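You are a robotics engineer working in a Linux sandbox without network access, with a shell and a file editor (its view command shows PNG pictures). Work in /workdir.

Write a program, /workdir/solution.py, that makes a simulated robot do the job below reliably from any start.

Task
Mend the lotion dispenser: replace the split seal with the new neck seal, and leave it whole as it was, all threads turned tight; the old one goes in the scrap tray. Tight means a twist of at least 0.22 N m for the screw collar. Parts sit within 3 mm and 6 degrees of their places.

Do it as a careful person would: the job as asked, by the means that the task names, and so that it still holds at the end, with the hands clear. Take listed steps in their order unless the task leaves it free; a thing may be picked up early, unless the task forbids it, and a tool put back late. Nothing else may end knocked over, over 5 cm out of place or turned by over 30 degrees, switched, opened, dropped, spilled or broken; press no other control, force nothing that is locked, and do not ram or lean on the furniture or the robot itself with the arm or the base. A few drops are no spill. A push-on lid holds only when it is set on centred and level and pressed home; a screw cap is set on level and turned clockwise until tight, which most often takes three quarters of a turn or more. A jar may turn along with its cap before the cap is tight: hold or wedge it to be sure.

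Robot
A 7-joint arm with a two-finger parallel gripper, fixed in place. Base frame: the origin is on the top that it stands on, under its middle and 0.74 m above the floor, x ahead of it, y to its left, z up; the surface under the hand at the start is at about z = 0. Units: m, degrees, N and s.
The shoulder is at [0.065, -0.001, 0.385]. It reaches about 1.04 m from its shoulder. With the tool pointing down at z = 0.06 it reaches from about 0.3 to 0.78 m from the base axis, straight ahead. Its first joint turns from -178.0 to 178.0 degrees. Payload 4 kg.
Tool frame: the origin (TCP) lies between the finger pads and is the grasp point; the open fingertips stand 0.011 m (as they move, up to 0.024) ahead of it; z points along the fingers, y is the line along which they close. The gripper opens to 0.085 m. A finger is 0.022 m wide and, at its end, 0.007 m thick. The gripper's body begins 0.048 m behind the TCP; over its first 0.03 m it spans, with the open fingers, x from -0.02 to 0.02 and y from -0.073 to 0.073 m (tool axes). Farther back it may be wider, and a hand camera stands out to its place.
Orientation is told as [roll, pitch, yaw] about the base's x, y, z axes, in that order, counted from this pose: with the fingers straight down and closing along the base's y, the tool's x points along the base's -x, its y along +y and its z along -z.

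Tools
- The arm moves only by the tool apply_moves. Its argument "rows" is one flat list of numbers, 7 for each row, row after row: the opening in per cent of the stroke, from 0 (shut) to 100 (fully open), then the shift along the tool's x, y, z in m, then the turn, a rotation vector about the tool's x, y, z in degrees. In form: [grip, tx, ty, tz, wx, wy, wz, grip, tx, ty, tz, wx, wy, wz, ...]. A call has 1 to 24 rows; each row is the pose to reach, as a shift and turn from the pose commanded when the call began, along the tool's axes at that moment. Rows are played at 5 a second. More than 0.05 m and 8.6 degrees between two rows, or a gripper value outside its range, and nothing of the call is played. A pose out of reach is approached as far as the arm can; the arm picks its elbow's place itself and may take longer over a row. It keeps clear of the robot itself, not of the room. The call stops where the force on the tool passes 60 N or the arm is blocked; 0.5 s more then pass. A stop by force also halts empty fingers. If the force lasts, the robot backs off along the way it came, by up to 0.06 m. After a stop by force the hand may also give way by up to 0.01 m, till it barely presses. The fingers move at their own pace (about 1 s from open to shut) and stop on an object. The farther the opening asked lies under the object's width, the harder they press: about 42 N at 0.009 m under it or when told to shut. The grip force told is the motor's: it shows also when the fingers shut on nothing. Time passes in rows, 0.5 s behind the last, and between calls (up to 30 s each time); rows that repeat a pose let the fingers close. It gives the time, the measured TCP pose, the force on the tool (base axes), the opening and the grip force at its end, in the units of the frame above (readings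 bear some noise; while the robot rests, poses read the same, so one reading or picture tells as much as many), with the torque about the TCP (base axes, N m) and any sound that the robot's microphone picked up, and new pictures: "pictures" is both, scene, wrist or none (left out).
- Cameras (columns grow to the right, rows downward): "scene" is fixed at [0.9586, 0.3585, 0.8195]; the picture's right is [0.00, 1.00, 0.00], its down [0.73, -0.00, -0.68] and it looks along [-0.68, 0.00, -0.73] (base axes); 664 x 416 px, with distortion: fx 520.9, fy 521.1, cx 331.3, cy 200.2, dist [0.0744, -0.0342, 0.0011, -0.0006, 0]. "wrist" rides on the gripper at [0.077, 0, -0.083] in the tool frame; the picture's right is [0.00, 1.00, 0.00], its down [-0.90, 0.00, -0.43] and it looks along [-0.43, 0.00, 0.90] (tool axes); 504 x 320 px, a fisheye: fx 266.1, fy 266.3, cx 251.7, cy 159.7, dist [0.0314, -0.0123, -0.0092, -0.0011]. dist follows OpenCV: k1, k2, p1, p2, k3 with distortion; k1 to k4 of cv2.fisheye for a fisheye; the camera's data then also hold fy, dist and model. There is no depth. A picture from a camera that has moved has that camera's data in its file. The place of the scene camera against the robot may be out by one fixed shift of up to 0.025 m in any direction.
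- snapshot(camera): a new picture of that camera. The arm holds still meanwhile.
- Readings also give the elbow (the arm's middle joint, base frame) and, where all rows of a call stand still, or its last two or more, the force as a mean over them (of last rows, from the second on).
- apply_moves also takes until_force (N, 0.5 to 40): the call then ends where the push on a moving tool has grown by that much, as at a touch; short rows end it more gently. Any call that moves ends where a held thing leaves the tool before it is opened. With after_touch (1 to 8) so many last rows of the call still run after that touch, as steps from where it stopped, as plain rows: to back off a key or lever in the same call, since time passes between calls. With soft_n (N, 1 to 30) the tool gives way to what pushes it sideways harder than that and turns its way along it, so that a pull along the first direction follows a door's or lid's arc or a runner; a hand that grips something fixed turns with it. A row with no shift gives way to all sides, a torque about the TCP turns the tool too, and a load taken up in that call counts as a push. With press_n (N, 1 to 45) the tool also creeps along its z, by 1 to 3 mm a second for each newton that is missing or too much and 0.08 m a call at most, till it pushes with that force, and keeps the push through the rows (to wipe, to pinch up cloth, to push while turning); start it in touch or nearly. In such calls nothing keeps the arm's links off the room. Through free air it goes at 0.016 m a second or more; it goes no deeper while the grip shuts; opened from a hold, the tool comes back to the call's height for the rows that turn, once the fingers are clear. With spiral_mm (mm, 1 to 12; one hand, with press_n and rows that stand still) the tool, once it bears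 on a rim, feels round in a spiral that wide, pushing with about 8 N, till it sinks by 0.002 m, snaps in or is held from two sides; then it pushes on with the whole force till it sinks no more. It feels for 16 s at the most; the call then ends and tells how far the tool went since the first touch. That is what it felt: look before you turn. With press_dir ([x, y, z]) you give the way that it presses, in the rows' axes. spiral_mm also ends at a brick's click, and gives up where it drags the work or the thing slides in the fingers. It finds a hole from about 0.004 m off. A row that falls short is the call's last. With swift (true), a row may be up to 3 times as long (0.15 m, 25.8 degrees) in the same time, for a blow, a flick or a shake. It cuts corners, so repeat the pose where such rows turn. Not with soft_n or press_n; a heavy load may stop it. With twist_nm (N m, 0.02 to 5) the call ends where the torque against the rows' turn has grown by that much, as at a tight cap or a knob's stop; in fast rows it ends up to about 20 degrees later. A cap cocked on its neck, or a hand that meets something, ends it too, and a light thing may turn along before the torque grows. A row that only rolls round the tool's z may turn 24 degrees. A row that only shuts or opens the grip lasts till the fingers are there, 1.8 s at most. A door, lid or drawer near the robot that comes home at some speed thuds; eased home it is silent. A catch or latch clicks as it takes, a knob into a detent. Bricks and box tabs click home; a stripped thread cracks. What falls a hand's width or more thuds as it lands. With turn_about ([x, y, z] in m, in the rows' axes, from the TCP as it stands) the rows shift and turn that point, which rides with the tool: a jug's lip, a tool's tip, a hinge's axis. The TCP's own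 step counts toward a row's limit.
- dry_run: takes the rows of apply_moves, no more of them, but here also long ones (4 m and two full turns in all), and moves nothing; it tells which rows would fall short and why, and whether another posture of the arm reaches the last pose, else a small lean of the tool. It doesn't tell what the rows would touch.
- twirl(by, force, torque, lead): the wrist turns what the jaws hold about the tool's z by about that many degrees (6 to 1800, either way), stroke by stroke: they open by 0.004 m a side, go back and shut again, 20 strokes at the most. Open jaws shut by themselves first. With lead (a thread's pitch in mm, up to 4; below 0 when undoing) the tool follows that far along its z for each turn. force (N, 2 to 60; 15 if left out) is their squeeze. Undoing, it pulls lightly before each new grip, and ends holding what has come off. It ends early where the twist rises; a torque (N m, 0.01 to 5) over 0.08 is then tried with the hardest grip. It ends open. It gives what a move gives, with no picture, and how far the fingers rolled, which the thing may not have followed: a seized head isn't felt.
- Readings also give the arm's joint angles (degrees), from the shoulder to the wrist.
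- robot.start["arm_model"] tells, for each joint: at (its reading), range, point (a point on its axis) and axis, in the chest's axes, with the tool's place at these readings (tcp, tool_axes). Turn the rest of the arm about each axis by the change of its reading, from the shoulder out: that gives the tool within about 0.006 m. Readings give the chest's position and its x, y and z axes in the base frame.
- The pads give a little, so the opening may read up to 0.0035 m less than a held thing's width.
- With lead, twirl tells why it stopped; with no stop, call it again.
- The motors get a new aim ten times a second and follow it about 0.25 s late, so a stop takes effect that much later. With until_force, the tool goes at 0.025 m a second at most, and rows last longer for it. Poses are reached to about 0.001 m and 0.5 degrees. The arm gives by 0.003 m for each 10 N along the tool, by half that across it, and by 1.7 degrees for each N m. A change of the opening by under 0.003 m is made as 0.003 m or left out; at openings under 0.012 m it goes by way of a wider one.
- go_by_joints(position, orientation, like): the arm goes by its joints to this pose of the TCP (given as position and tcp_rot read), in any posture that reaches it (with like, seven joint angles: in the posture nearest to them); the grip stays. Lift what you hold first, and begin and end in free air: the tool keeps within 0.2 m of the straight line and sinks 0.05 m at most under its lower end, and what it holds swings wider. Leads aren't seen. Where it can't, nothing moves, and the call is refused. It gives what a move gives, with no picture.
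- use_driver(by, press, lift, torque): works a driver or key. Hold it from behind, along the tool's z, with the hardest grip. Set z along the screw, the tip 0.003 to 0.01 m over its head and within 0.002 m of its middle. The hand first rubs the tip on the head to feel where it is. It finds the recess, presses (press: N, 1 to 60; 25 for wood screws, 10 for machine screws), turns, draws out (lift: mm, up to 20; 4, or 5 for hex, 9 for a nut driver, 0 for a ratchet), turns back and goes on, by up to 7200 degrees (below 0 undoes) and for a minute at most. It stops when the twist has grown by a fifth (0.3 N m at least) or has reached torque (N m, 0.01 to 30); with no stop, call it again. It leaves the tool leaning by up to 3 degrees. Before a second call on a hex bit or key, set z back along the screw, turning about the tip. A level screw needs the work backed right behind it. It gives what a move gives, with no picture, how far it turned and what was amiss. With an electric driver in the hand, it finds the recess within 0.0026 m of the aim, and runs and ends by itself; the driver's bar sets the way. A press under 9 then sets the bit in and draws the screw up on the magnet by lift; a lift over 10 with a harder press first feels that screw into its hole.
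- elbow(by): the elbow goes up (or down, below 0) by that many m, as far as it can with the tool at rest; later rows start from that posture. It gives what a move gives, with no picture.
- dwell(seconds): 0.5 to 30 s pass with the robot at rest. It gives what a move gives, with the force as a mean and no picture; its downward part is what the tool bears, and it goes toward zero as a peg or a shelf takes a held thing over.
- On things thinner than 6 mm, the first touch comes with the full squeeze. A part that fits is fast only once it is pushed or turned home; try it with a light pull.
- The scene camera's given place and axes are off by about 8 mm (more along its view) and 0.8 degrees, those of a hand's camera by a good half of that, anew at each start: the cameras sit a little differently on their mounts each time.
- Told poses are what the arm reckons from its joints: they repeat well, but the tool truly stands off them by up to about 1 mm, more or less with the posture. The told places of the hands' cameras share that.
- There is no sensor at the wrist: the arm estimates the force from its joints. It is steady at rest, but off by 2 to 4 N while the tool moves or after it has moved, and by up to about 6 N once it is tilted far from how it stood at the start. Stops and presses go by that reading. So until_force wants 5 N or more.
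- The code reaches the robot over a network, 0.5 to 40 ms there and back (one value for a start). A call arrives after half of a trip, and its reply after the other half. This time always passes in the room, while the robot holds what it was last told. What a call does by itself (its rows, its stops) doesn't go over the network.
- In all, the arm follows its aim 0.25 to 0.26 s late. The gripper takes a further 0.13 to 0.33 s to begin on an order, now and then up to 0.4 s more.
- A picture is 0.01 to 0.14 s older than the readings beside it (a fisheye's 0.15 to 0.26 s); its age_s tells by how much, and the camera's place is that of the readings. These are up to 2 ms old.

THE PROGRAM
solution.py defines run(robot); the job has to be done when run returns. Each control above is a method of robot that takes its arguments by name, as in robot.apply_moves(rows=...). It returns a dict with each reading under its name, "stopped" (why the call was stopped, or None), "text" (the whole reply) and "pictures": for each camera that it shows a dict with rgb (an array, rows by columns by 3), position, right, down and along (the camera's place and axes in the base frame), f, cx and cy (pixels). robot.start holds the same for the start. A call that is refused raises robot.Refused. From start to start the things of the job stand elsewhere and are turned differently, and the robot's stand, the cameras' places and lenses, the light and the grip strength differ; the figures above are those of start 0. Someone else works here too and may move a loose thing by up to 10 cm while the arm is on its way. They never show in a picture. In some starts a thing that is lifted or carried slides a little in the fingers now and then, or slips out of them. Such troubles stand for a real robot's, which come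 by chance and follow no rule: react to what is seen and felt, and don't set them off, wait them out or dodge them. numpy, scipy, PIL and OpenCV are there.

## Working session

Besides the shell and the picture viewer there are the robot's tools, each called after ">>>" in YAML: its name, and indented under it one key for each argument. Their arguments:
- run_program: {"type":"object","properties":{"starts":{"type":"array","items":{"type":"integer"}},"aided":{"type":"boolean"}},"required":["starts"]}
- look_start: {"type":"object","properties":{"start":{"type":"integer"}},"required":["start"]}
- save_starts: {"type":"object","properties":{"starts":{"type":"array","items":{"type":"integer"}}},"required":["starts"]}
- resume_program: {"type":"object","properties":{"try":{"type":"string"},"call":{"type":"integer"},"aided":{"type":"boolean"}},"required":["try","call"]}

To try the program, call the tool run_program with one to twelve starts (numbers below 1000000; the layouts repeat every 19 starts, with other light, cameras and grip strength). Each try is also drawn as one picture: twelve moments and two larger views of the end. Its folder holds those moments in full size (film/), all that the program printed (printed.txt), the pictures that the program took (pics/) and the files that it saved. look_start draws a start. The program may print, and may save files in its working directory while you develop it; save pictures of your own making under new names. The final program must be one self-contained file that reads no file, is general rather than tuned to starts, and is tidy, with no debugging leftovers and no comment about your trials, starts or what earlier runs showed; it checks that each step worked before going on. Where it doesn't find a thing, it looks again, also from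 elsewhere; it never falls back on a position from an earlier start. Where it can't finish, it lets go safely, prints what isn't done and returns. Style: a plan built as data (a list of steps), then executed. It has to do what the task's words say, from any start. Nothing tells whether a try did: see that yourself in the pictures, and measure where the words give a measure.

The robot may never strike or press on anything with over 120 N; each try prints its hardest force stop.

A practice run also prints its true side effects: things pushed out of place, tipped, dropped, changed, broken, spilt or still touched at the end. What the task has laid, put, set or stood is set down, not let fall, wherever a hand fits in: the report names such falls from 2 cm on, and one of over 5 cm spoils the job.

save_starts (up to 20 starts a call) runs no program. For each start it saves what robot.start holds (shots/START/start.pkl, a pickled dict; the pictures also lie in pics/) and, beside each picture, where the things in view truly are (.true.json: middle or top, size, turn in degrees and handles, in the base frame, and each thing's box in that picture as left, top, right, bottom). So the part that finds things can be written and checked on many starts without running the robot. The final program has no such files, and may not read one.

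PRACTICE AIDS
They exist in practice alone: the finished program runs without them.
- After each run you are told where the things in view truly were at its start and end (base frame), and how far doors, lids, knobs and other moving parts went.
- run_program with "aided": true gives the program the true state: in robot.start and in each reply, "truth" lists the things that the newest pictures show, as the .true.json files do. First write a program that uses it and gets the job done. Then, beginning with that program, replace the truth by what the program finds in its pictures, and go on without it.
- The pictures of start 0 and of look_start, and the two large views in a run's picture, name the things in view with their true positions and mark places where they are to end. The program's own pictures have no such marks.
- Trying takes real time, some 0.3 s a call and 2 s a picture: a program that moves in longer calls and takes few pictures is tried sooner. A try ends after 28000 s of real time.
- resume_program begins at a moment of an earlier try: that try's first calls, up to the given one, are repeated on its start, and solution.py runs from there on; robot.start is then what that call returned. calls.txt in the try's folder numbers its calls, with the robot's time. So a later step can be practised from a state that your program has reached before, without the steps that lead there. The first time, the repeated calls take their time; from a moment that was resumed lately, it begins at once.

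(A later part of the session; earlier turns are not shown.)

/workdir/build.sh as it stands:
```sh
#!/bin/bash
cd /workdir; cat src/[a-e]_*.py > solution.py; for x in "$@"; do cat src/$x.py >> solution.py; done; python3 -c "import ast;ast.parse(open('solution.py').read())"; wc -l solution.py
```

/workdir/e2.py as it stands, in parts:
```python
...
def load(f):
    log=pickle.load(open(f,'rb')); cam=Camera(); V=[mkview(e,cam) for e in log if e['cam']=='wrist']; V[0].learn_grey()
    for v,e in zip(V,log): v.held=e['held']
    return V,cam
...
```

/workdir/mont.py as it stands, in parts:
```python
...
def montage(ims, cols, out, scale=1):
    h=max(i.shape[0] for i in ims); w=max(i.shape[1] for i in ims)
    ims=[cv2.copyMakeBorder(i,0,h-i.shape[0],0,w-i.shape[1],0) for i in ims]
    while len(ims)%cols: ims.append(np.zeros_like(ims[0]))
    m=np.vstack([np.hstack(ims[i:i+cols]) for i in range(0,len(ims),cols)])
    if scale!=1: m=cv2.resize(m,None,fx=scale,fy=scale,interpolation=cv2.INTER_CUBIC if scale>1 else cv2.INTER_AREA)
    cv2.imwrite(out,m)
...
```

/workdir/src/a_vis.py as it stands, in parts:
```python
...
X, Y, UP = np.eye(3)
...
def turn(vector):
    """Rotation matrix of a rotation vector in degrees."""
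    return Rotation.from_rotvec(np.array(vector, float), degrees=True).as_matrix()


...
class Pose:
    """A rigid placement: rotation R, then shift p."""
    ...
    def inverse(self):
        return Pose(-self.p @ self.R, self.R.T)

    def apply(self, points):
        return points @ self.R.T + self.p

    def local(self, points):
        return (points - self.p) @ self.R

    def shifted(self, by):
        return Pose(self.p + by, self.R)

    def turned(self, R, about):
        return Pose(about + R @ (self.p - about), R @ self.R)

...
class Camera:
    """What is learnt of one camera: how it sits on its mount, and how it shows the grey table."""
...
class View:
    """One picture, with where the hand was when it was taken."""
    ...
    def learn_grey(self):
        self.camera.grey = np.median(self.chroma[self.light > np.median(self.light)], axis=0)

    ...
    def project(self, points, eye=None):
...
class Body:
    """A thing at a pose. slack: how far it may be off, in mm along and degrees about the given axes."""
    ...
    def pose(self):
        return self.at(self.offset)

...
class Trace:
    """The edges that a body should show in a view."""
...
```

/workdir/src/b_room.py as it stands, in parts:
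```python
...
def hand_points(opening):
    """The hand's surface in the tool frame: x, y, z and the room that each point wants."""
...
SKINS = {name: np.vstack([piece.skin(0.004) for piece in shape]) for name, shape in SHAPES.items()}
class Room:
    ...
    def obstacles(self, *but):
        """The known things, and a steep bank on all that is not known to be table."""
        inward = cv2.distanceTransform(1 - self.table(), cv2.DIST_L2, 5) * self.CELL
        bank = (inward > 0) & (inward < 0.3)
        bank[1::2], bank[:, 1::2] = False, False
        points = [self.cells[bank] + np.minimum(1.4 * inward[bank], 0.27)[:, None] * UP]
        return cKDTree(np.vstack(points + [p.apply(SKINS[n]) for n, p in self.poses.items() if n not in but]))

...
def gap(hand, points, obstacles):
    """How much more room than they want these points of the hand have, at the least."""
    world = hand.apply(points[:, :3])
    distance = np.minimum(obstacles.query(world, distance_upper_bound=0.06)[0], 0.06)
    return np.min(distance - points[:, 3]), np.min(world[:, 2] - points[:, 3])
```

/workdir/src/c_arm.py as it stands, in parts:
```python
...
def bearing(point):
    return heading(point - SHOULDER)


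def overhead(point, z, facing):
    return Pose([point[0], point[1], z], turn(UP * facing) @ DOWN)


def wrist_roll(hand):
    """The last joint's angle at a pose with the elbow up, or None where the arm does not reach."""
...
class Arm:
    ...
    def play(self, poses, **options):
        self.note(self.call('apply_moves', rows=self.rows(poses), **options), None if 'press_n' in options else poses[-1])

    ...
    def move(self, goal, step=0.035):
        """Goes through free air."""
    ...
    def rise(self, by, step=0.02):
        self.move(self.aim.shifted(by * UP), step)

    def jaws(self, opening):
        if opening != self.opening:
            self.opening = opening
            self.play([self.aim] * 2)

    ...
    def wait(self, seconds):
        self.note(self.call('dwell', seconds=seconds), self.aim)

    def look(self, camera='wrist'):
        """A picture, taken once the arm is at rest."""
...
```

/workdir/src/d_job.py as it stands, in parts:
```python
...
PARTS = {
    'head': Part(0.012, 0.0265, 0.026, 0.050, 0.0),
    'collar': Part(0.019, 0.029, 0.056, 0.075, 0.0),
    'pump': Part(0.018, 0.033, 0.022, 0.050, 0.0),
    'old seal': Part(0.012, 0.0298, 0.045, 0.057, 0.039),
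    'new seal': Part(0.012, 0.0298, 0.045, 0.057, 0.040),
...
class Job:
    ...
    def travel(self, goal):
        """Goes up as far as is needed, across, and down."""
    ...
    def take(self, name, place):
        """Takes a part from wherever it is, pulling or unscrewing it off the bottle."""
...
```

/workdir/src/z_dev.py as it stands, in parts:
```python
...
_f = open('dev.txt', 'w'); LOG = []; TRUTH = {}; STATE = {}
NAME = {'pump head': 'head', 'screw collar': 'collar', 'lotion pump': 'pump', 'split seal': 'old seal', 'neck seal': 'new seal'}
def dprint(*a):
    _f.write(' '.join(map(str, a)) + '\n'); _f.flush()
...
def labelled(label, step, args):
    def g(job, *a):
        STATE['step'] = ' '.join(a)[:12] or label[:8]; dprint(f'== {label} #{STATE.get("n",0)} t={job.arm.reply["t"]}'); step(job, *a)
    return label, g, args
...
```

```bash
cd /workdir
cat runs/017_start5/dev.txt | cut -c1-170; grep -n -A14 "split seal in" runs/017_start4/dev.txt | cut -c1-170 | head -30
```

```text
== find the things #0 t=0.0
    refit bottle 0.81 [240.7, 466.8, 0.0] tilt 0.0 yaw 45.3 true [0.24, 0.467] 45.0
    refit nest 0.57 [240.7, 466.8, 0.0] tilt 0.0 yaw 44.8
    calibrate True [0.6, 2.0, 1.3] [-0.07, 0.54, 0.17] spout -0.6
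== pull the head off #29 t=45.4
    refit head 0.82 [240.9, 467.2, 178.0] tilt 0.0 yaw 44.9
    refit head 0.86 [240.5, 466.2, 178.9] tilt 4.0 yaw 45.0
    measure [8] head 0.82 [240.9, 467.2, 178.0] err [0.7, -0.1, 0.0] tilt 0.0/0 yaw -0.1
    #37 57.0 apply_moves  {'heard': 'pop'} [0.2408, 0.4674, 0.2211] [-0.7, -0.9, 0.4] 0.0261
    check_hold [9] head in hand [-0.7, -0.1, 25.1] [-0.2, 3.4, -0.3] sc 0.86 w 0.0261 f 28.9 err [0.4, 0.5, -0.2] tilt 3.5/0 yaw -0.4
    check_hold [10] head in hand [-0.4, -0.0, 25.6] [-0.3, 3.3, 0.0] sc 0.95 w 0.0261 f 28.3 err [0.6, 0.3, -0.3] tilt 0.1/4 yaw -0.3
    #47 67.8 apply_moves stopped in row 7: the force on the tool changed by as much a {} [0.3544, 0.3446, 0.027] [0.1, 0.1, 2.3] 0.0261
    lower 1.4
    refit head 0.98 [355.3, 345.1, 0.0] tilt 0.0 yaw 49.2
    refit head 0.98 [355.0, 344.6, 0.6] tilt 3.4 yaw 49.3
    measure [11] head 0.98 [355.3, 345.1, 0.0] err [0.1, -0.2, 0.0] tilt 0.0/0 yaw 0.2
== unscrew the collar #51 t=71.5
    refit collar 0.74 [240.6, 467.6, 121.0] tilt 0.0 yaw 0.0
    refit collar 0.74 [240.2, 466.5, 119.8] tilt 1.8 yaw -0.0
    measure [12] collar 0.74 [240.6, 467.6, 121.0] err [0.6, 0.6, 0.1] tilt 0.0/0
    #59 141.6 twirl it has come off its thread and is still held {'fingers rolled': -740.0} [0.2398, 0.4666, 0.1616] [0.1, -0.2, 0.5] 0.0561
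    check_hold [13] collar in hand [-0.0, -0.2, 28.9] [0.7, 1.0, 0.0] sc 0.77 w 0.0561 f 28.1 err [-0.1, 0.3, 1.2] tilt 0.9/0
    check_hold [14] collar in hand [-0.1, 0.2, 29.6] [0.4, 1.1, 0.0] sc 0.62 w 0.0554 f 26.8 err [-0.3, -0.3, 0.3] tilt 0.3/1
    lower 0.4
    refit collar 0.77 [70.4, 530.4, 0.0] tilt 0.0 yaw 88.9
    refit collar 0.79 [70.2, 529.7, -1.3] tilt 0.7 yaw 88.9
    measure [15] collar 0.77 [70.4, 530.4, 0.0] err [0.4, 0.4, 0.2] tilt 0.0/0
== lift the pump into its stand #76 t=162.7
    refit pump 0.79 [240.7, 467.6, 143.0] tilt 0.0 yaw 44.8
    refit pump 0.82 [240.6, 467.4, 141.9] tilt 1.0 yaw 44.8
    measure [16] pump 0.79 [240.7, 467.6, 143.0] err [-0.3, 0.6, -0.4] tilt 0.0/0
    check_hold [17] pump in hand [0.2, -0.2, 32.0] [-0.8, -0.4, -24.3] sc 0.58 w 0.0221 f 29.2 err [-0.3, 1.4, 0.6] tilt 0.8/0
    check_hold [18] pump in hand [0.3, -0.1, 32.5] [-0.8, -0.5, -24.3] sc 0.49 w 0.0221 f 28.9 err [-0.6, 0.8, 0.3] tilt 0.0/1
    #94 188.8 apply_moves stopped in row 7: the force on the tool changed by as much a {} [0.1263, 0.3541, 0.1355] [0.3, 1.1, 1.8] 0.0221
    lower 1.0
    refit pump 0.84 [126.2, 353.9, 102.0] tilt 0.0 yaw 0.0
    refit pump 0.84 [126.3, 354.0, 101.9] tilt 0.7 yaw -0.0
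    measure [19] pump 0.84 [126.2, 353.9, 102.0] err [0.2, 0.9, -0.4] tilt 0.0/0
== put the split seal in the scrap tray #98 t=192.5
    refit old seal 0.93 [240.7, 467.6, 127.0] tilt 0.0 yaw 44.8
    refit old seal 0.94 [240.3, 466.7, 125.6] tilt 3.0 yaw 44.8
    measure [20] old seal 0.93 [240.7, 467.6, 127.0] err [-0.3, 0.7, 0.0] tilt 0.0/0
    check_hold [21] old seal in hand [-6.8, 0.4, 36.2] [2.2, 11.8, -24.1] sc 0.83 w 0.0413 f 3.5 err [-0.8, -3.7, -6.7] tilt 6.7/1
    refit tray 0.43 [494.3, 579.1, 0.0] tilt 0.0 yaw 41.4
    check_hold [23] old seal in hand [-6.2, 0.1, 35.7] [2.2, 11.4, -24.1] sc 0.74 w 0.0413 f 3.2 err [-1.6, -1.8, -6.3] tilt 0.5/6
    lower -0.9
    refit old seal 0.82 [496.3, 582.2, 4.0] tilt 0.0 yaw 0.0
    refit old seal 0.89 [495.9, 581.7, 3.3] tilt 3.1 yaw -0.0
    measure [24] old seal 0.82 [496.3, 582.2, 4.0] err [0.3, 0.2, 0.0] tilt 0.0/0
== look at the open neck #124 t=220.9
    refit neck 0.68 [240.7, 467.4, 0.0] tilt 0.0 yaw 44.8 true [0.24, 0.467] 45.0
== fit the new seal #128 t=225.6
    refit new seal 0.00 [330.3, 663.1, 0.0] tilt 0.0 yaw 0.0
    refit new seal 0.00 [330.4, 663.7, -0.1] tilt 0.1 yaw -0.0
    measure [26] new seal 0.00 [330.3, 663.1, 0.0] err [-0.7, -76.9, 0.0] tilt 0.0/0
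    refit new seal 0.97 [331.3, 740.7, 0.0] tilt 0.0 yaw 0.0
    refit new seal 0.97 [331.2, 740.6, 0.9] tilt 2.2 yaw -0.0
    measure [27] new seal 0.97 [331.3, 740.7, 0.0] err [0.3, 0.7, 0.0] tilt 0.0/0
    check_hold [28] new seal in hand [-7.1, 0.2, 31.7] [14.5, 20.5, -68.7] sc 0.98 w 0.0413 f 3.5 err [-0.5, -0.4, -3.7] tilt 3.7/0
    check_hold [29] new seal in hand [-7.0, 0.7, 31.8] [14.3, 21.1, -68.6] sc 0.97 w 0.0413 f 3.5 err [0.1, -1.0, -3.0] tilt 0.5/4
    lower -0.2
    #152 260.4 apply_moves stopped in row 19: the force on the tool changed by as much  {} [0.2402, 0.4669, 0.1662] [-0.4, -2.2, 2.9] 0.03
    press -0.5
    refit new seal 0.98 [240.9, 467.6, 127.0] tilt 0.0 yaw 44.8
    refit new seal 0.97 [240.5, 466.7, 125.6] tilt 1.8 yaw 44.8
    measure [30] new seal 0.98 [240.9, 467.6, 127.0] err [-0.1, 0.6, 0.0] tilt 0.0/0
== put the pump back #156 t=264.1
    refit pump 0.83 [126.6, 353.7, 102.0] tilt 0.0 yaw 0.0
    refit pump 0.80 [126.6, 353.9, 102.2] tilt 0.7 yaw -0.0
    measure [31] pump 0.83 [126.6, 353.7, 102.0] err [0.6, 0.7, -0.4] tilt 0.0/0
    check_hold [32] pump in hand [0.1, -1.3, 26.6] [9.2, 11.0, -79.2] sc 0.59 w 0.0221 f 28.4 err [-2.8, -5.1, 6.7] tilt 13.6/0
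    check_hold [33] pump in hand [1.6, 0.2, 34.0] [-3.4, -4.5, -79.6] sc 0.49 w 0.0221 f 28.9 err [1.9, 3.1, -0.3] tilt 18.4/13
    lower 0.4
    refit pump 0.75 [240.5, 467.3, 143.0] tilt 0.0 yaw 44.8
    refit pump 0.79 [240.3, 467.2, 141.8] tilt 2.0 yaw 44.8
    measure [34] pump 0.75 [240.5, 467.3, 143.0] err [-0.5, 0.3, -0.4] tilt 0.0/0
== set the collar on #178 t=293.4
    refit collar 0.75 [70.7, 530.5, 0.0] tilt 0.0 yaw 88.9
    refit collar 0.82 [70.9, 530.0, -1.7] tilt 2.2 yaw 88.9
    measure [35] collar 0.75 [70.7, 530.5, 0.0] err [0.7, 0.5, 0.2] tilt 0.0/0
    check_hold [36] collar in hand [-2.4, 0.3, 30.5] [-0.1, 0.9, 0.1] sc 0.66 w 0.0554 f 28.5 err [0.5, -1.5, -1.5] tilt 1.0/0
    check_hold [37] collar in hand [0.5, -0.1, 27.8] [-0.4, 0.6, 0.1] sc 0.64 w 0.0554 f 27.9 err [0.3, 1.0, 0.6] tilt 0.4/1
    lower 0.7
    refit collar 0.73 [240.9, 467.5, 127.5] tilt 0.0 yaw 44.8
    refit collar 0.71 [240.4, 466.7, 126.2] tilt 1.2 yaw 44.8
    measure [38] collar 0.73 [240.9, 467.5, 127.5] err [-0.1, 0.5, 0.7] tilt 0.0/0
== turn the collar tight #199 t=321.2
    refit collar 0.72 [240.9, 467.9, 127.5] tilt 0.0 yaw 44.8
    refit collar 0.69 [240.2, 466.8, 126.0] tilt 2.0 yaw 44.8
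    measure [39] collar 0.72 [240.9, 467.9, 127.5] err [-0.1, 0.9, 0.7] tilt 0.0/0
    #205 397.4 twirl the twist at the wrist rose to the torque asked for {'fingers rolled': 753.0} [0.2405, 0.4666, 0.1499] [0.1, 0.3, -0.2] 0.0693
    refit collar 0.77 [240.6, 466.4, 119.3] tilt 1.6 yaw -0.0
    refit collar 0.76 [241.3, 467.5, 121.0] tilt 0.0 yaw 0.0
    refit bottle 0.56 [240.0, 462.2, 0.0] tilt 0.0 yaw 46.5 true [0.241, 0.467] 46.0
    refit pump 0.81 [241.5, 467.5, 143.0] tilt 0.0 yaw 0.0
== press the head on #210 t=403.2
    refit head 0.98 [355.4, 345.3, 0.0] tilt 0.0 yaw 49.1
    refit head 0.99 [354.9, 344.5, 0.1] tilt 4.0 yaw 49.2
    measure [41] head 0.98 [355.4, 345.3, 0.0] err [0.2, 0.0, 0.0] tilt 0.0/0 yaw 0.1
    check_hold [42] head in hand [-0.5, -0.2, 25.6] [-0.1, 3.5, 0.3] sc 0.98 w 0.0261 f 28.5 err [0.2, 0.9, -0.8] tilt 3.5/0 yaw 0.3
    check_hold [43] head in hand [-0.5, 0.3, 25.4] [0.0, 3.4, 0.2] sc 0.95 w 0.0261 f 28.7 err [0.5, 0.6, -0.1] tilt 0.3/4 yaw -0.2
    #227 424.2 apply_moves stopped in row 4: the force on the tool changed by as much a {} [0.2405, 0.4665, 0.2135] [1.2, 0.0, 3.3] 0.0261
    lower 10.1
    #228 427.3 apply_moves stopped in row 3: it sank and bears again, or is held from t {'the tool went since the first touch': [0.0001, -0.0002, -0.0086], 'heard': 'snap
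    feel_in 0.4
    snap_on 0.4
    refit head 0.88 [241.6, 467.2, 178.0] tilt 0.0 yaw 46.1
    refit head 0.88 [241.3, 466.5, 178.4] tilt 3.0 yaw 46.2
    measure [44] head 0.88 [241.6, 467.2, 178.0] err [0.1, 0.3, 0.0] tilt 0.0/0 yaw 0.1
>> The dispenser is mended.
cpu 21 calls 234
40:== put the split seal in the scrap tray #90 t=201.4
41-    refit old seal 0.93 [450.2, 109.6, 127.0] tilt 0.0 yaw 0.0
42-    refit old seal 0.95 [449.4, 109.5, 126.0] tilt 1.9 yaw 0.0
43-    measure [18] old seal 0.93 [450.2, 109.6, 127.0] err [0.2, -0.4, 0.0] tilt 0.0/0
44-    check_hold [19] old seal in hand [-6.4, 0.3, 36.6] [-0.2, 4.8, -15.9] sc 0.86 w 0.0405 f 3.7 err [-4.6, -1.7, -7.0] tilt 5.0/0
45-    refit tray 0.33 [715.4, 195.4, 0.0] tilt 0.0 yaw 30.6
46->>   the tray is not to be seen
47-    check_hold [22] old seal in hand [-6.9, 0.4, 36.9] [0.2, 5.1, -15.9] sc 0.90 w 0.0405 f 3.6 err [-5.6, -1.9, -6.6] tilt 5.3/0
48-    check_hold [23] old seal in hand [-6.1, -0.1, 36.7] [-0.3, 5.2, -15.9] sc 0.94 w 0.0405 f 4.0 err [-4.8, -1.1, -7.4] tilt 0.2/5
49-    lower -0.6
50-Traceback (most recent call last):
51-  File "solution.py", line 1250, in run
52-    try: _run(robot)
53-         ~~~~^^^^^^^
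54-  File "solution.py", line 1186, in run
```

```bash
cd /workdir && cat > dv.py <<'E'
import pickle, glob, sys, time
for _p in sorted(glob.glob('/workdir/src/[a-e]_*.py')): exec(open(_p).read())
from mont import montage
NAME={'pump head':'head','screw collar':'collar','lotion pump':'pump','split seal':'old seal','neck seal':'new seal'}
def r1(x,k=1): return np.round(np.array(x,float),k).tolist()
def centre_of(name, pose):
    s = SKINS[name]; return pose.apply((s.min(0) + s.max(0)) / 2 if name != 'head' else np.array([0.0195, 0, 0.011]))
def mkview(e):
    cam=Camera(); cam.grey=e['grey']
    if e['cam']=='wrist': cam.mount=Pose(*e['mount'])
    v=View(e['pic'],cam,Pose(e['p'],e['R']) if e['cam']=='wrist' else None,e['width']); v.rgb=e['pic']['rgb']
    if cam.grey is None: v.learn_grey()
    v.truth={NAME.get(t['name'],t['name']):t for t in e.get('truth') or []}; v.tag=e['tag']; v.held=e['held']; v.hold=Pose(*e['hold']) if e['hold'] else None
    v.poses={n:Pose(*p) for n,p in e['poses'].items()}; return v
def loadlog(d): return pickle.load(open(f'/workdir/runs/{d}/log.pkl','rb'))
def draw(v,bodies,k=4,box=None,pad=12,size=None,only=None,text=None):
    tr=[Trace(v,b,bodies) for b in bodies if only is None or b.name in only]
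    if box is None:
        px=np.vstack([t.pixels for t in tr]+[np.zeros((0,2))]); box=np.r_[np.maximum(px.min(0)-pad,0),px.max(0)+pad].astype(int) if len(px) else np.r_[0,0,504,320]
    box=np.array(box)
    im=v.rgb[box[1]:box[3],box[0]:box[2],::-1]
    if size: k=min(size[0]/im.shape[1],size[1]/im.shape[0])
    im=cv2.resize(im,None,fx=k,fy=k,interpolation=cv2.INTER_CUBIC)
    for t in tr:
        for p,o in zip(t.pixels,t.outline):
            cv2.circle(im,tuple(np.round(((p-box[:2]+0.5)*k-0.5)*16).astype(int)),14,(255,0,255) if o else (0,255,255),-1,cv2.LINE_AA,4)
    cv2.putText(im,text or getattr(v,'tag',''),(2,12),0,0.45,(255,255,0),1)
    return im
E
cat > e7.py <<'E'
from dv import *
log=loadlog('017_start5'); ims=[]
for i,n in((10,'head'),(14,'collar'),(18,'pump'),(32,'pump'),(21,'old seal'),(28,'new seal')):
    j={10:9,14:13,18:17}.get(i,i)
    v=mkview(log[i]); hold=Pose(*log[j]['hold'])
    ims.append(draw(v,[Body(n,v.hand*hold.inverse())],size=(520,620),pad=18))
montage(ims,3,'v/m.png')
E
python3 e7.py
```

```text
(no output)
```

View /workdir/v/m.png

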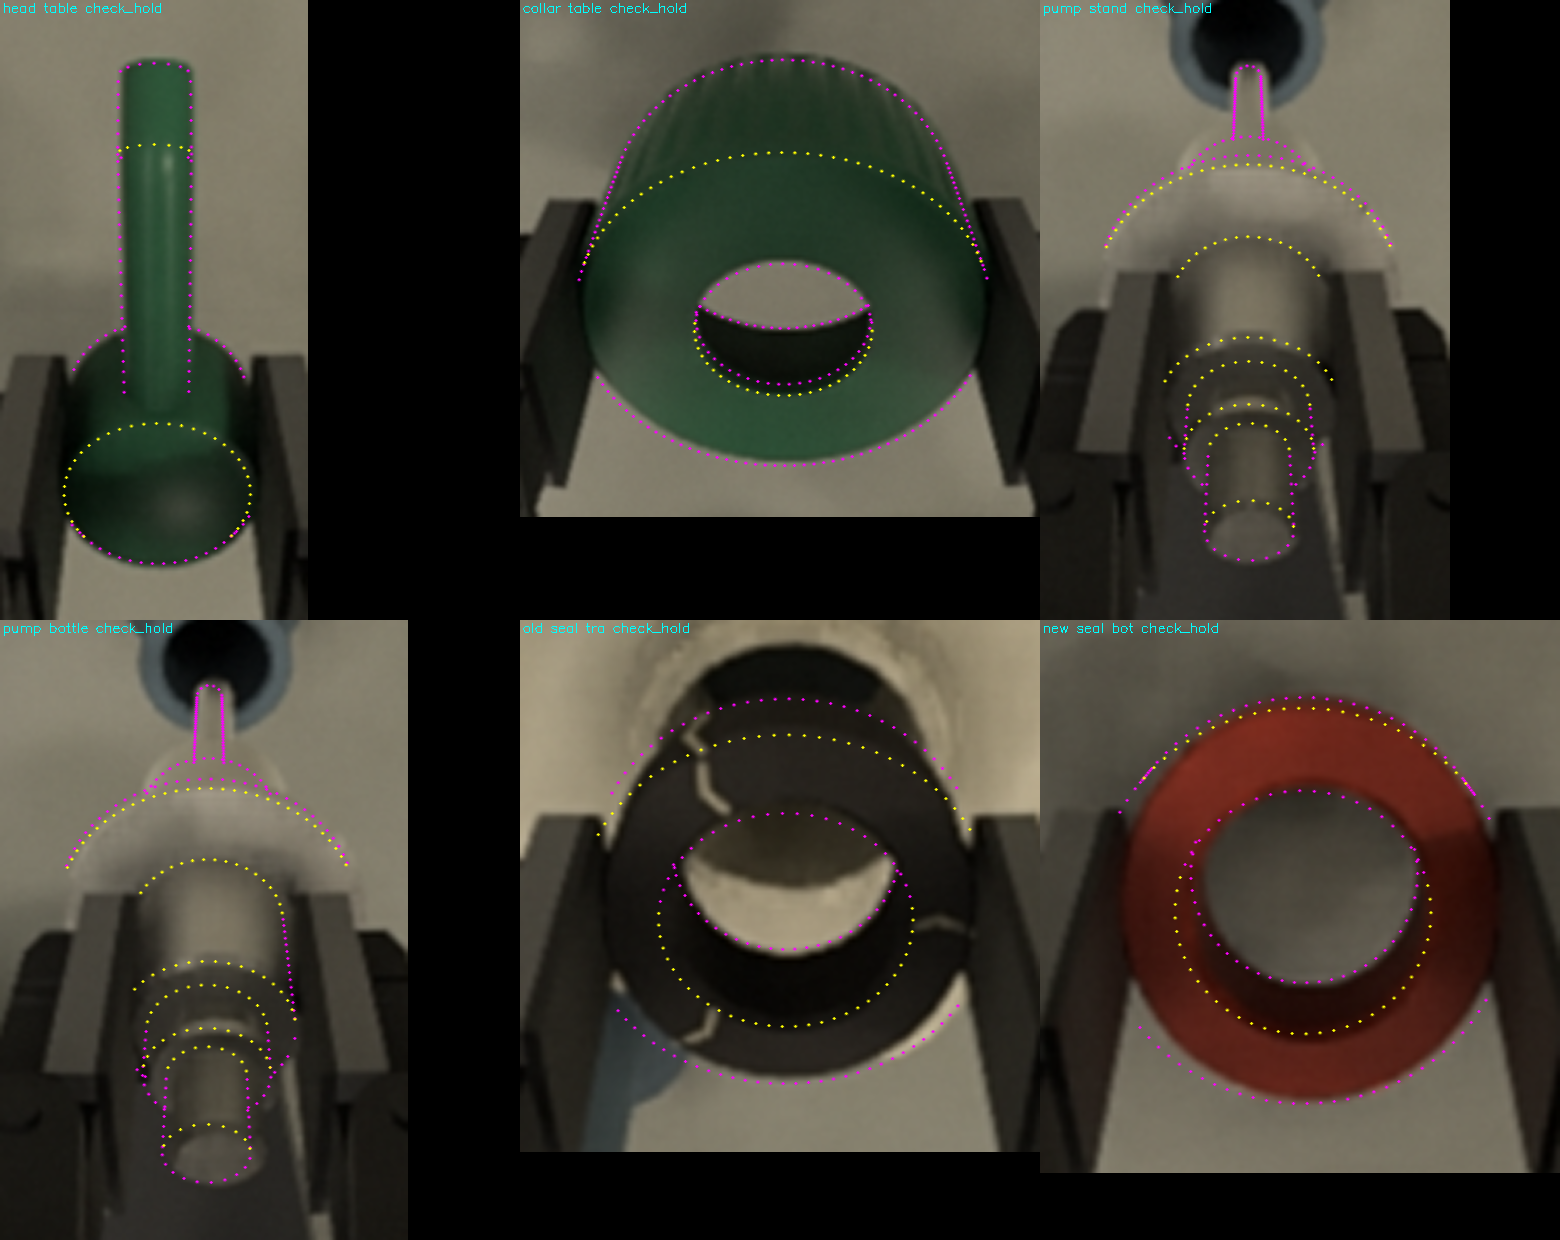

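```bash
cd /workdir && cat > src/y_drop.py <<'E'


def drop_test(job, name):
    arm = job.arm
    rng = np.random.default_rng(int(abs(arm.robot.start['position'][0]) * 1e4) + len(name) * 7 + int(arm.robot.start['pictures']['scene']['rgb'].sum()) % 1000)
    b = job.room.poses['bottle']
    job.take(name, None)
    spot = b.apply(np.array([rng.uniform(-0.1, 0.12), rng.uniform(-0.2, -0.16), 0]))
    z = max(arm.aim.p[2], 0.1) + rng.uniform(0, 0.03)
    goal = overhead(spot, z, bearing(spot)); goal = goal.turned(turn(goal.R[:, 1] * rng.uniform(-25, 25)), goal.p)
    arm.rise(z - arm.aim.p[2]); arm.move(goal)
    d = turn(UP * rng.uniform(0, 360)) @ X * rng.uniform(0, 0.012)
    arm.opening = PARTS[name].width + 0.006; job.held = None
    arm.play([goal.shifted(d * k) for k in range(1, 5)]); arm.jaws(0.085)
    arm.wait(3); arm.move(overhead(spot, 0.33, bearing(spot))); job.look(); arm.look('scene'); t = TRUTH.get(name)
    dprint('DROP', name, r1(b.local(np.array(t['centre'])), 3), t['tilt'], t['yaw'], t['size'], t['foot_top_z'], 'from', r1(b.local(spot), 2), round(z, 2))
    c = np.array(t['centre'])
    if c[2] > -0.01 and 0.3 < np.linalg.norm(c[:2]) < 0.75:
        for h, f in ((0.16, 0), (0.075, 0), (0.075, -90)):
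            hand = overhead(c, h + max(c[2] - 0.02, 0), bearing(c) + f)
            if wrist_roll(hand) is not None and gap(hand, hand_points(0.085), job.room.obstacles())[0] > 0.005:
                job.travel(hand); job.look()
        dprint('  later', TRUTH[name]['centre'], TRUTH[name]['tilt'])
        arm.rise(0.2)
PLAN = [PLAN[0]] + [labelled('drop ' + n, drop_test, (n,)) for n in ('head', 'collar', 'pump', 'old seal', 'new seal')]
E
./build.sh z_dev y_drop
```

```text
1279 solution.py
```

>>> run_program:
  starts: [1,3,9,10,12,14]
  aided: true

```text
start 1: the program ran to its end; ended at 224 s after 116 calls; force stops 0; side effects: lp pump on the floor; lp seal old is still touched; picture: runs/018_start1/film.png
truly, at the start (base frame, m): neck seal middle [0.588, 0.044, 0.008], turned 134.0 degrees; lotion pump middle [0.5, 0.16, 0.12], turned 0.0 degrees; screw collar middle [0.5, 0.16, 0.135], turned 0.0 degrees; pump head middle [0.52, 0.16, 0.189], turned 0.0 degrees; scrap top [0.749, 0.117, 0.004], turned 9.0 degrees; bulk lotion bottle middle [0.5, 0.16, 0.069], turned 0.0 degrees
truly, at the end (base frame, m): neck seal middle [0.588, 0.044, 0.008], turned 134.0 degrees; screw collar middle [0.358, -0.002, 0.014], turned 5.0 degrees; pump head middle [0.649, -0.016, 0.011], turned 27.0 degrees; split seal middle [0.5, 0.159, 0.14], turned 0.0 degrees; scrap top [0.749, 0.117, 0.004], turned 9.0 degrees; bulk lotion bottle middle [0.5, 0.16, 0.069], turned 0.0 degrees; scrap tray middle [0.749, 0.117, 0.011], turned 9.0 degrees; dispenser leaflet middle [0.729, 0.42, 0.133], turned 13.0 degrees
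Stopped: stopped in row 2: the held thing left the tool; the commanded pose is now the measured one. Not done: drop old seal; drop new seal.

start 3: the program ran to its end; ended at 291 s after 172 calls; force stops 0; side effects: lp collar on the floor; lp seal old was dropped, not set down; picture: runs/018_start3/film.png
truly, at the start (base frame, m): neck seal middle [0.5, 0.387, 0.008], turned -167.0 degrees; lotion pump middle [0.311, 0.396, 0.12], turned 45.0 degrees; screw collar middle [0.311, 0.396, 0.135], turned 45.0 degrees; pump head middle [0.325, 0.41, 0.189], turned 45.0 degrees; scrap top [0.407, 0.55, 0.004], turned 60.0 degrees; bulk lotion bottle middle [0.311, 0.396, 0.069], turned 45.0 degrees
truly, at the end (base frame, m): neck seal middle [0.409, 0.198, 0.016], turned -116.0 degrees; lotion pump middle [0.396, 0.243, 0.017], turned 35.0 degrees; pump head middle [0.37, 0.172, 0.009], turned -80.0 degrees; split seal middle [0.443, 0.224, 0.008], turned -148.0 degrees; scrap top [0.407, 0.55, 0.004], turned 60.0 degrees; bulk lotion bottle middle [0.311, 0.396, 0.069], turned 45.0 degrees
The dispenser is mended.

start 9: the program ran to its end; ended at 301 s after 180 calls; force stops 0; side effects: lp seal old was dropped, not set down; picture: runs/018_start9/film.png
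truly, at the start (base frame, m): neck seal middle [0.285, 0.628, 0.008], turned -98.0 degrees; lotion pump middle [0.17, 0.537, 0.12], turned 45.0 degrees; screw collar middle [0.17, 0.537, 0.135], turned 45.0 degrees; pump head middle [0.184, 0.551, 0.189], turned 45.0 degrees; scrap top [0.428, 0.663, 0.004], turned 71.0 degrees; bulk lotion bottle middle [0.17, 0.537, 0.069], turned 45.0 degrees
truly, at the end (base frame, m): neck seal middle [0.346, 0.486, 0.018], turned 26.0 degrees; lotion pump middle [0.368, 0.405, 0.017], turned 43.0 degrees; screw collar middle [0.146, 0.244, 0.014], turned 130.0 degrees; pump head middle [0.318, 0.4, 0.011], turned 31.0 degrees; split seal middle [0.315, 0.472, 0.012], turned -141.0 degrees; scrap top [0.428, 0.663, 0.004], turned 71.0 degrees; bulk lotion bottle middle [0.17, 0.537, 0.069], turned 45.0 degrees; scrap tray middle [0.428, 0.663, 0.011], turned 71.0 degrees
The dispenser is mended.

start 10: the program ran to its end; ended at 298 s after 172 calls; force stops 0; side effects: lp seal old was dropped, not set down; picture: runs/018_start10/film.png
truly, at the start (base frame, m): neck seal middle [0.532, -0.077, 0.008], turned -34.0 degrees; lotion pump middle [0.45, 0.11, 0.12], turned 0.0 degrees; screw collar middle [0.45, 0.11, 0.135], turned 0.0 degrees; pump head middle [0.47, 0.11, 0.189], turned 0.0 degrees; scrap top [0.729, 0.105, 0.004], turned 23.0 degrees; bulk lotion bottle middle [0.45, 0.11, 0.069], turned 0.0 degrees; dispenser leaflet middle [0.673, 0.323, 0.133], turned -2.0 degrees
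truly, at the end (base frame, m): neck seal middle [0.38, -0.087, 0.008], turned 73.0 degrees; lotion pump middle [0.462, -0.15, 0.017], turned -131.0 degrees; screw collar middle [0.468, -0.102, 0.014], turned 156.0 degrees; pump head middle [0.261, -0.048, 0.011], turned 179.0 degrees; split seal middle [0.401, -0.199, 0.008], turned 53.0 degrees; scrap top [0.729, 0.105, 0.004], turned 23.0 degrees; bulk lotion bottle middle [0.45, 0.11, 0.069], turned 0.0 degrees
The dispenser is mended.

start 12: the program ran to its end; ended at 305 s after 183 calls; force stops 0; side effects: lp seal old was dropped, not set down; picture: runs/018_start12/film.png
truly, at the start (base frame, m): neck seal middle [0.457, 0.565, 0.008], turned -15.0 degrees; lotion pump middle [0.24, 0.537, 0.12], turned 45.0 degrees; screw collar middle [0.24, 0.537, 0.135], turned 45.0 degrees; pump head middle [0.254, 0.551, 0.189], turned 45.0 degrees; scrap top [0.367, 0.662, 0.004], turned 37.0 degrees
truly, at the end (base frame, m): neck seal middle [0.339, 0.382, 0.05], turned -16.0 degrees; lotion pump middle [0.398, 0.417, 0.019], turned 115.0 degrees; screw collar middle [0.347, 0.387, 0.026], turned 76.0 degrees; pump head middle [0.292, 0.258, 0.009], turned -161.0 degrees; split seal middle [0.338, 0.384, 0.033], turned 34.0 degrees; scrap top [0.367, 0.662, 0.004], turned 37.0 degrees; bulk lotion bottle middle [0.24, 0.537, 0.069], turned 45.0 degrees; scrap tray middle [0.367, 0.662, 0.011], turned 37.0 degrees
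The dispenser is mended.

start 14: the program ran to its end; ended at 280 s after 161 calls; force stops 0; side effects: lp seal old was dropped, not set down; picture: runs/018_start14/film.png
truly, at the start (base frame, m): neck seal middle [0.574, -0.028, 0.008], turned -119.0 degrees; lotion pump middle [0.45, 0.06, 0.12], turned 0.0 degrees; screw collar middle [0.45, 0.06, 0.135], turned 0.0 degrees; pump head middle [0.47, 0.06, 0.189], turned 0.0 degrees; scrap top [0.683, 0.094, 0.004], turned 163.0 degrees; bulk lotion bottle middle [0.45, 0.06, 0.069], turned 0.0 degrees; scrap tray middle [0.683, 0.094, 0.011], turned 163.0 degrees
truly, at the end (base frame, m): neck seal middle [0.642, -0.065, 0.008], turned -116.0 degrees; lotion pump middle [0.439, -0.089, 0.017], turned -19.0 degrees; screw collar middle [0.459, -0.132, 0.014], turned 158.0 degrees; pump head middle [0.544, -0.092, 0.009], turned -140.0 degrees; split seal middle [0.408, -0.077, 0.014], turned 16.0 degrees; scrap top [0.683, 0.094, 0.004], turned 163.0 degrees; bulk lotion bottle middle [0.45, 0.06, 0.069], turned 0.0 degrees; scrap tray middle [0.683, 0.094, 0.011], turned 163.0 degrees; dispenser leaflet middle [0.732, 0.336, 0.133], turned 3.0 degrees
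Stopped: the new seal has left the fingers. Not done: drop new seal.
```

```bash
cd /workdir && grep -h -A1 "^DROP" runs/018_start*/dev.txt | grep -v "^--" | grep -v "^==" | awk '/^DROP/{if(l)print l; l=$0; next}{l=l" "$0}END{print l}' | sort | cut -c6-200; grep -B3 -A3 "left the tool" runs/018_start1/dev.txt | cut -c1-200; tail -12 runs/018_start14/dev.txt | cut -c1-200
cat > e8.py <<'E'
from dv import *
ims=[]
for s in (1,3,9,10,12,14):
    log=loadlog(f'018_start{s}')
    for n in ('head','pump'):
        c=[i for i,e in enumerate(log) if e['tag']==n+' drop_test' and e['cam']=='wrist']
        if len(c)>2:
            v=mkview(log[c[2]]); px=v.project(np.array(v.truth[n]['centre'])).astype(int); r=65 if n=='head' else 125
            ims.append(draw(v,[],box=np.r_[np.maximum(px-r,0),px+r],size=(400,400),text=f"{s} [{c[2]}] tilt {v.truth[n]['tilt']}"))
montage(ims,4,'v/m.png')
E
python3 e8.py
```

```text
collar [-0.032, -0.187, 0.014] 0 -155.0 [0.056, 0.056, 0.028] [0.0, 0.029] from [-0.05, -0.18, 0.0] 0.27   later [0.351, 0.382, 0.014] 0
collar [-0.144, -0.16, 0.014] 180 5.0 [0.056, 0.056, 0.028] [0.0, 0.029] from [0.03, -0.19, 0.0] 0.26   later [0.358, -0.002, 0.014] 180
collar [-0.226, -0.187, 0.014] 0 130.0 [0.056, 0.056, 0.028] [0.0, 0.029] from [-0.03, -0.18, 0.0] 0.26
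collar [0.008, -0.19, 0.014] 0 158.0 [0.056, 0.056, 0.028] [0.0, 0.029] from [0.03, -0.18, 0.0] 0.26   later [0.459, -0.131, 0.014] 0
collar [0.016, -0.211, 0.014] 0 156.0 [0.056, 0.056, 0.028] [0.0, 0.029] from [-0.09, -0.18, 0.0] 0.27   later [0.468, -0.102, 0.014] 0
collar [0.185, -2.283, -0.712] 90 -43.0 [0.056, 0.056, 0.028] [-0.747, -0.677] from [0.09, -0.18, 0.0] 0.25
head [-0.113, -0.197, 0.009] 101 -83.0 [0.065, 0.026, 0.022] [-0.011, 0.03] from [-0.04, -0.17, 0.0] 0.25   later [0.373, 0.177, 0.009] 101
head [-0.161, -0.234, 0.009] 90 -161.0 [0.065, 0.026, 0.022] [-0.009, 0.028] from [-0.04, -0.18, 0.0] 0.24   later [0.292, 0.258, 0.009] 90
head [-0.19, -0.156, 0.011] 180 179.0 [0.065, 0.026, 0.022] [0.0, 0.022] from [-0.05, -0.17, 0.0] 0.25
head [0.014, -0.206, 0.011] 0 33.0 [0.065, 0.026, 0.022] [0.0, 0.022] from [0.03, -0.18, 0.0] 0.25   later [0.327, 0.403, 0.011] 0
head [0.074, -0.14, 0.011] 180 -133.0 [0.065, 0.026, 0.022] [0.0, 0.022] from [-0.02, -0.18, 0.0] 0.24   later [0.524, -0.081, 0.011] 180
head [0.146, -0.177, 0.011] 0 26.0 [0.065, 0.026, 0.022] [0.0, 0.022] from [0.11, -0.18, 0.0] 0.25   later [0.648, -0.015, 0.011] 0
new seal [-0.04, -0.178, 0.05] 28 -16.0 [0.045, 0.045, 0.016] [0.031, 0.07] from [-0.04, -0.2, 0.0] 0.13   later [0.339, 0.382, 0.05] 28
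new seal [-0.072, -0.196, 0.008] 180 73.0 [0.045, 0.045, 0.016] [0.0, 0.016] from [-0.08, -0.17, 0.0] 0.1   later [0.38, -0.087, 0.008] 180
new seal [-0.072, -0.208, 0.016] 159 -116.0 [0.045, 0.045, 0.016] [0.0, 0.031] from [-0.07, -0.16, 0.0] 0.12   later [0.409, 0.198, 0.016] 159
new seal [0.087, -0.161, 0.018] 150 26.0 [0.045, 0.045, 0.016] [-0.002, 0.038] from [0.07, -0.19, 0.0] 0.13   later [0.346, 0.486, 0.018] 150
old seal [-0.031, -0.214, 0.008] 180 -149.0 [0.045, 0.045, 0.016] [0.0, 0.016] from [-0.07, -0.16, 0.0] 0.21   later [0.443, 0.223, 0.008] 180
old seal [-0.04, -0.177, 0.033] 29 35.0 [0.045, 0.045, 0.016] [0.011, 0.056] from [-0.04, -0.2, 0.0] 0.22   later [0.338, 0.383, 0.033] 29
old seal [-0.042, -0.136, 0.014] 23 16.0 [0.045, 0.045, 0.016] [-0.005, 0.033] from [-0.04, -0.16, 0.0] 0.19   later [0.408, -0.077, 0.014] 23
old seal [-0.052, -0.308, 0.008] 180 53.0 [0.045, 0.045, 0.016] [0.0, 0.016] from [-0.08, -0.17, 0.0] 0.19   later [0.401, -0.199, 0.008] 180
old seal [0.055, -0.149, 0.012] 169 -140.0 [0.045, 0.045, 0.016] [-0.002, 0.026] from [0.07, -0.19, 0.0] 0.21   later [0.315, 0.472, 0.012] 169
pump [-0.015, -0.149, 0.017] 80 -13.0 [0.043, 0.043, 0.141] [-0.021, 0.054] from [-0.02, -0.18, 0.0] 0.29   later [0.435, -0.09, 0.017] 80
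pump [-0.029, -0.265, 0.017] 79 16.0 [0.043, 0.043, 0.141] [-0.019, 0.053] from [-0.05, -0.17, 0.0] 0.31   later [0.423, -0.156, 0.017] 79
pump [-0.029, -0.722, -0.723] 79 104.0 [0.043, 0.043, 0.141] [-0.762, -0.685] from [0.11, -0.18, 0.0] 0.31
pump [-0.067, -0.168, 0.017] 79 14.0 [0.043, 0.043, 0.141] [-0.022, 0.055] from [-0.04, -0.17, 0.0] 0.31   later [0.384, 0.23, 0.017] 79
pump [0.026, -0.196, 0.019] 85 119.0 [0.043, 0.043, 0.141] [-0.016, 0.054] from [-0.04, -0.18, 0.0] 0.3   later [0.399, 0.416, 0.019] 85
pump [0.049, -0.232, 0.017] 79 37.0 [0.043, 0.043, 0.141] [-0.026, 0.06] from [0.03, -0.18, 0.0] 0.31   later [0.37, 0.41, 0.017] 79
    refit old seal 0.94 [500.5, 159.8, 127.0] tilt 0.0 yaw 0.3
    refit old seal 0.93 [499.5, 159.5, 125.6] tilt 2.5 yaw 0.3
    measure [24] old seal 0.94 [500.5, 159.8, 127.0] err [0.6, -0.2, 0.0] tilt 0.0/0
    #116 224.4 apply_moves stopped in row 2: the held thing left the tool; the commande {} [0.5004, 0.1593, 0.1615] [-0.5, 0.3, -1.3] 0.0407
>> Stopped: stopped in row 2: the held thing left the tool; the commanded pose is now the measured one. Not done: drop old seal; drop new seal.
cpu 9 calls 116
    refit old seal 0.93 [448.6, 59.1, 125.5] tilt 2.9 yaw -0.1
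    measure [27] old seal 0.94 [449.7, 59.4, 127.0] err [-0.2, -0.6, 0.0] tilt 0.0/0
    check_hold [28] old seal in hand [-5.2, 0.2, 36.0] [0.2, 6.0, -8.8] sc 0.86 w 0.0408 f 3.5 err [-4.5, -1.6, -6.6] tilt 6.1/0
    #133 244.2 apply_moves  {'heard': 'thud'} [0.3756, -0.0986, 0.1892] [0.0, -0.6, -0.4] 0.0516
DROP old seal [-0.042, -0.136, 0.014] 23 16.0 [0.045, 0.045, 0.016] [-0.005, 0.033] from [-0.04, -0.16, 0.0] 0.19
  later [0.408, -0.077, 0.014] 23
== drop new seal #151 t=265.6
    refit new seal 0.98 [574.8, -27.4, 0.0] tilt 0.0 yaw 0.0
    refit new seal 0.98 [574.0, -27.4, -0.8] tilt 1.7 yaw 0.0
    measure [34] new seal 0.98 [574.8, -27.4, 0.0] err [-0.2, -0.4, 0.0] tilt 0.0/0
>> Stopped: the new seal has left the fingers. Not done: drop new seal.
cpu 11 calls 161
```

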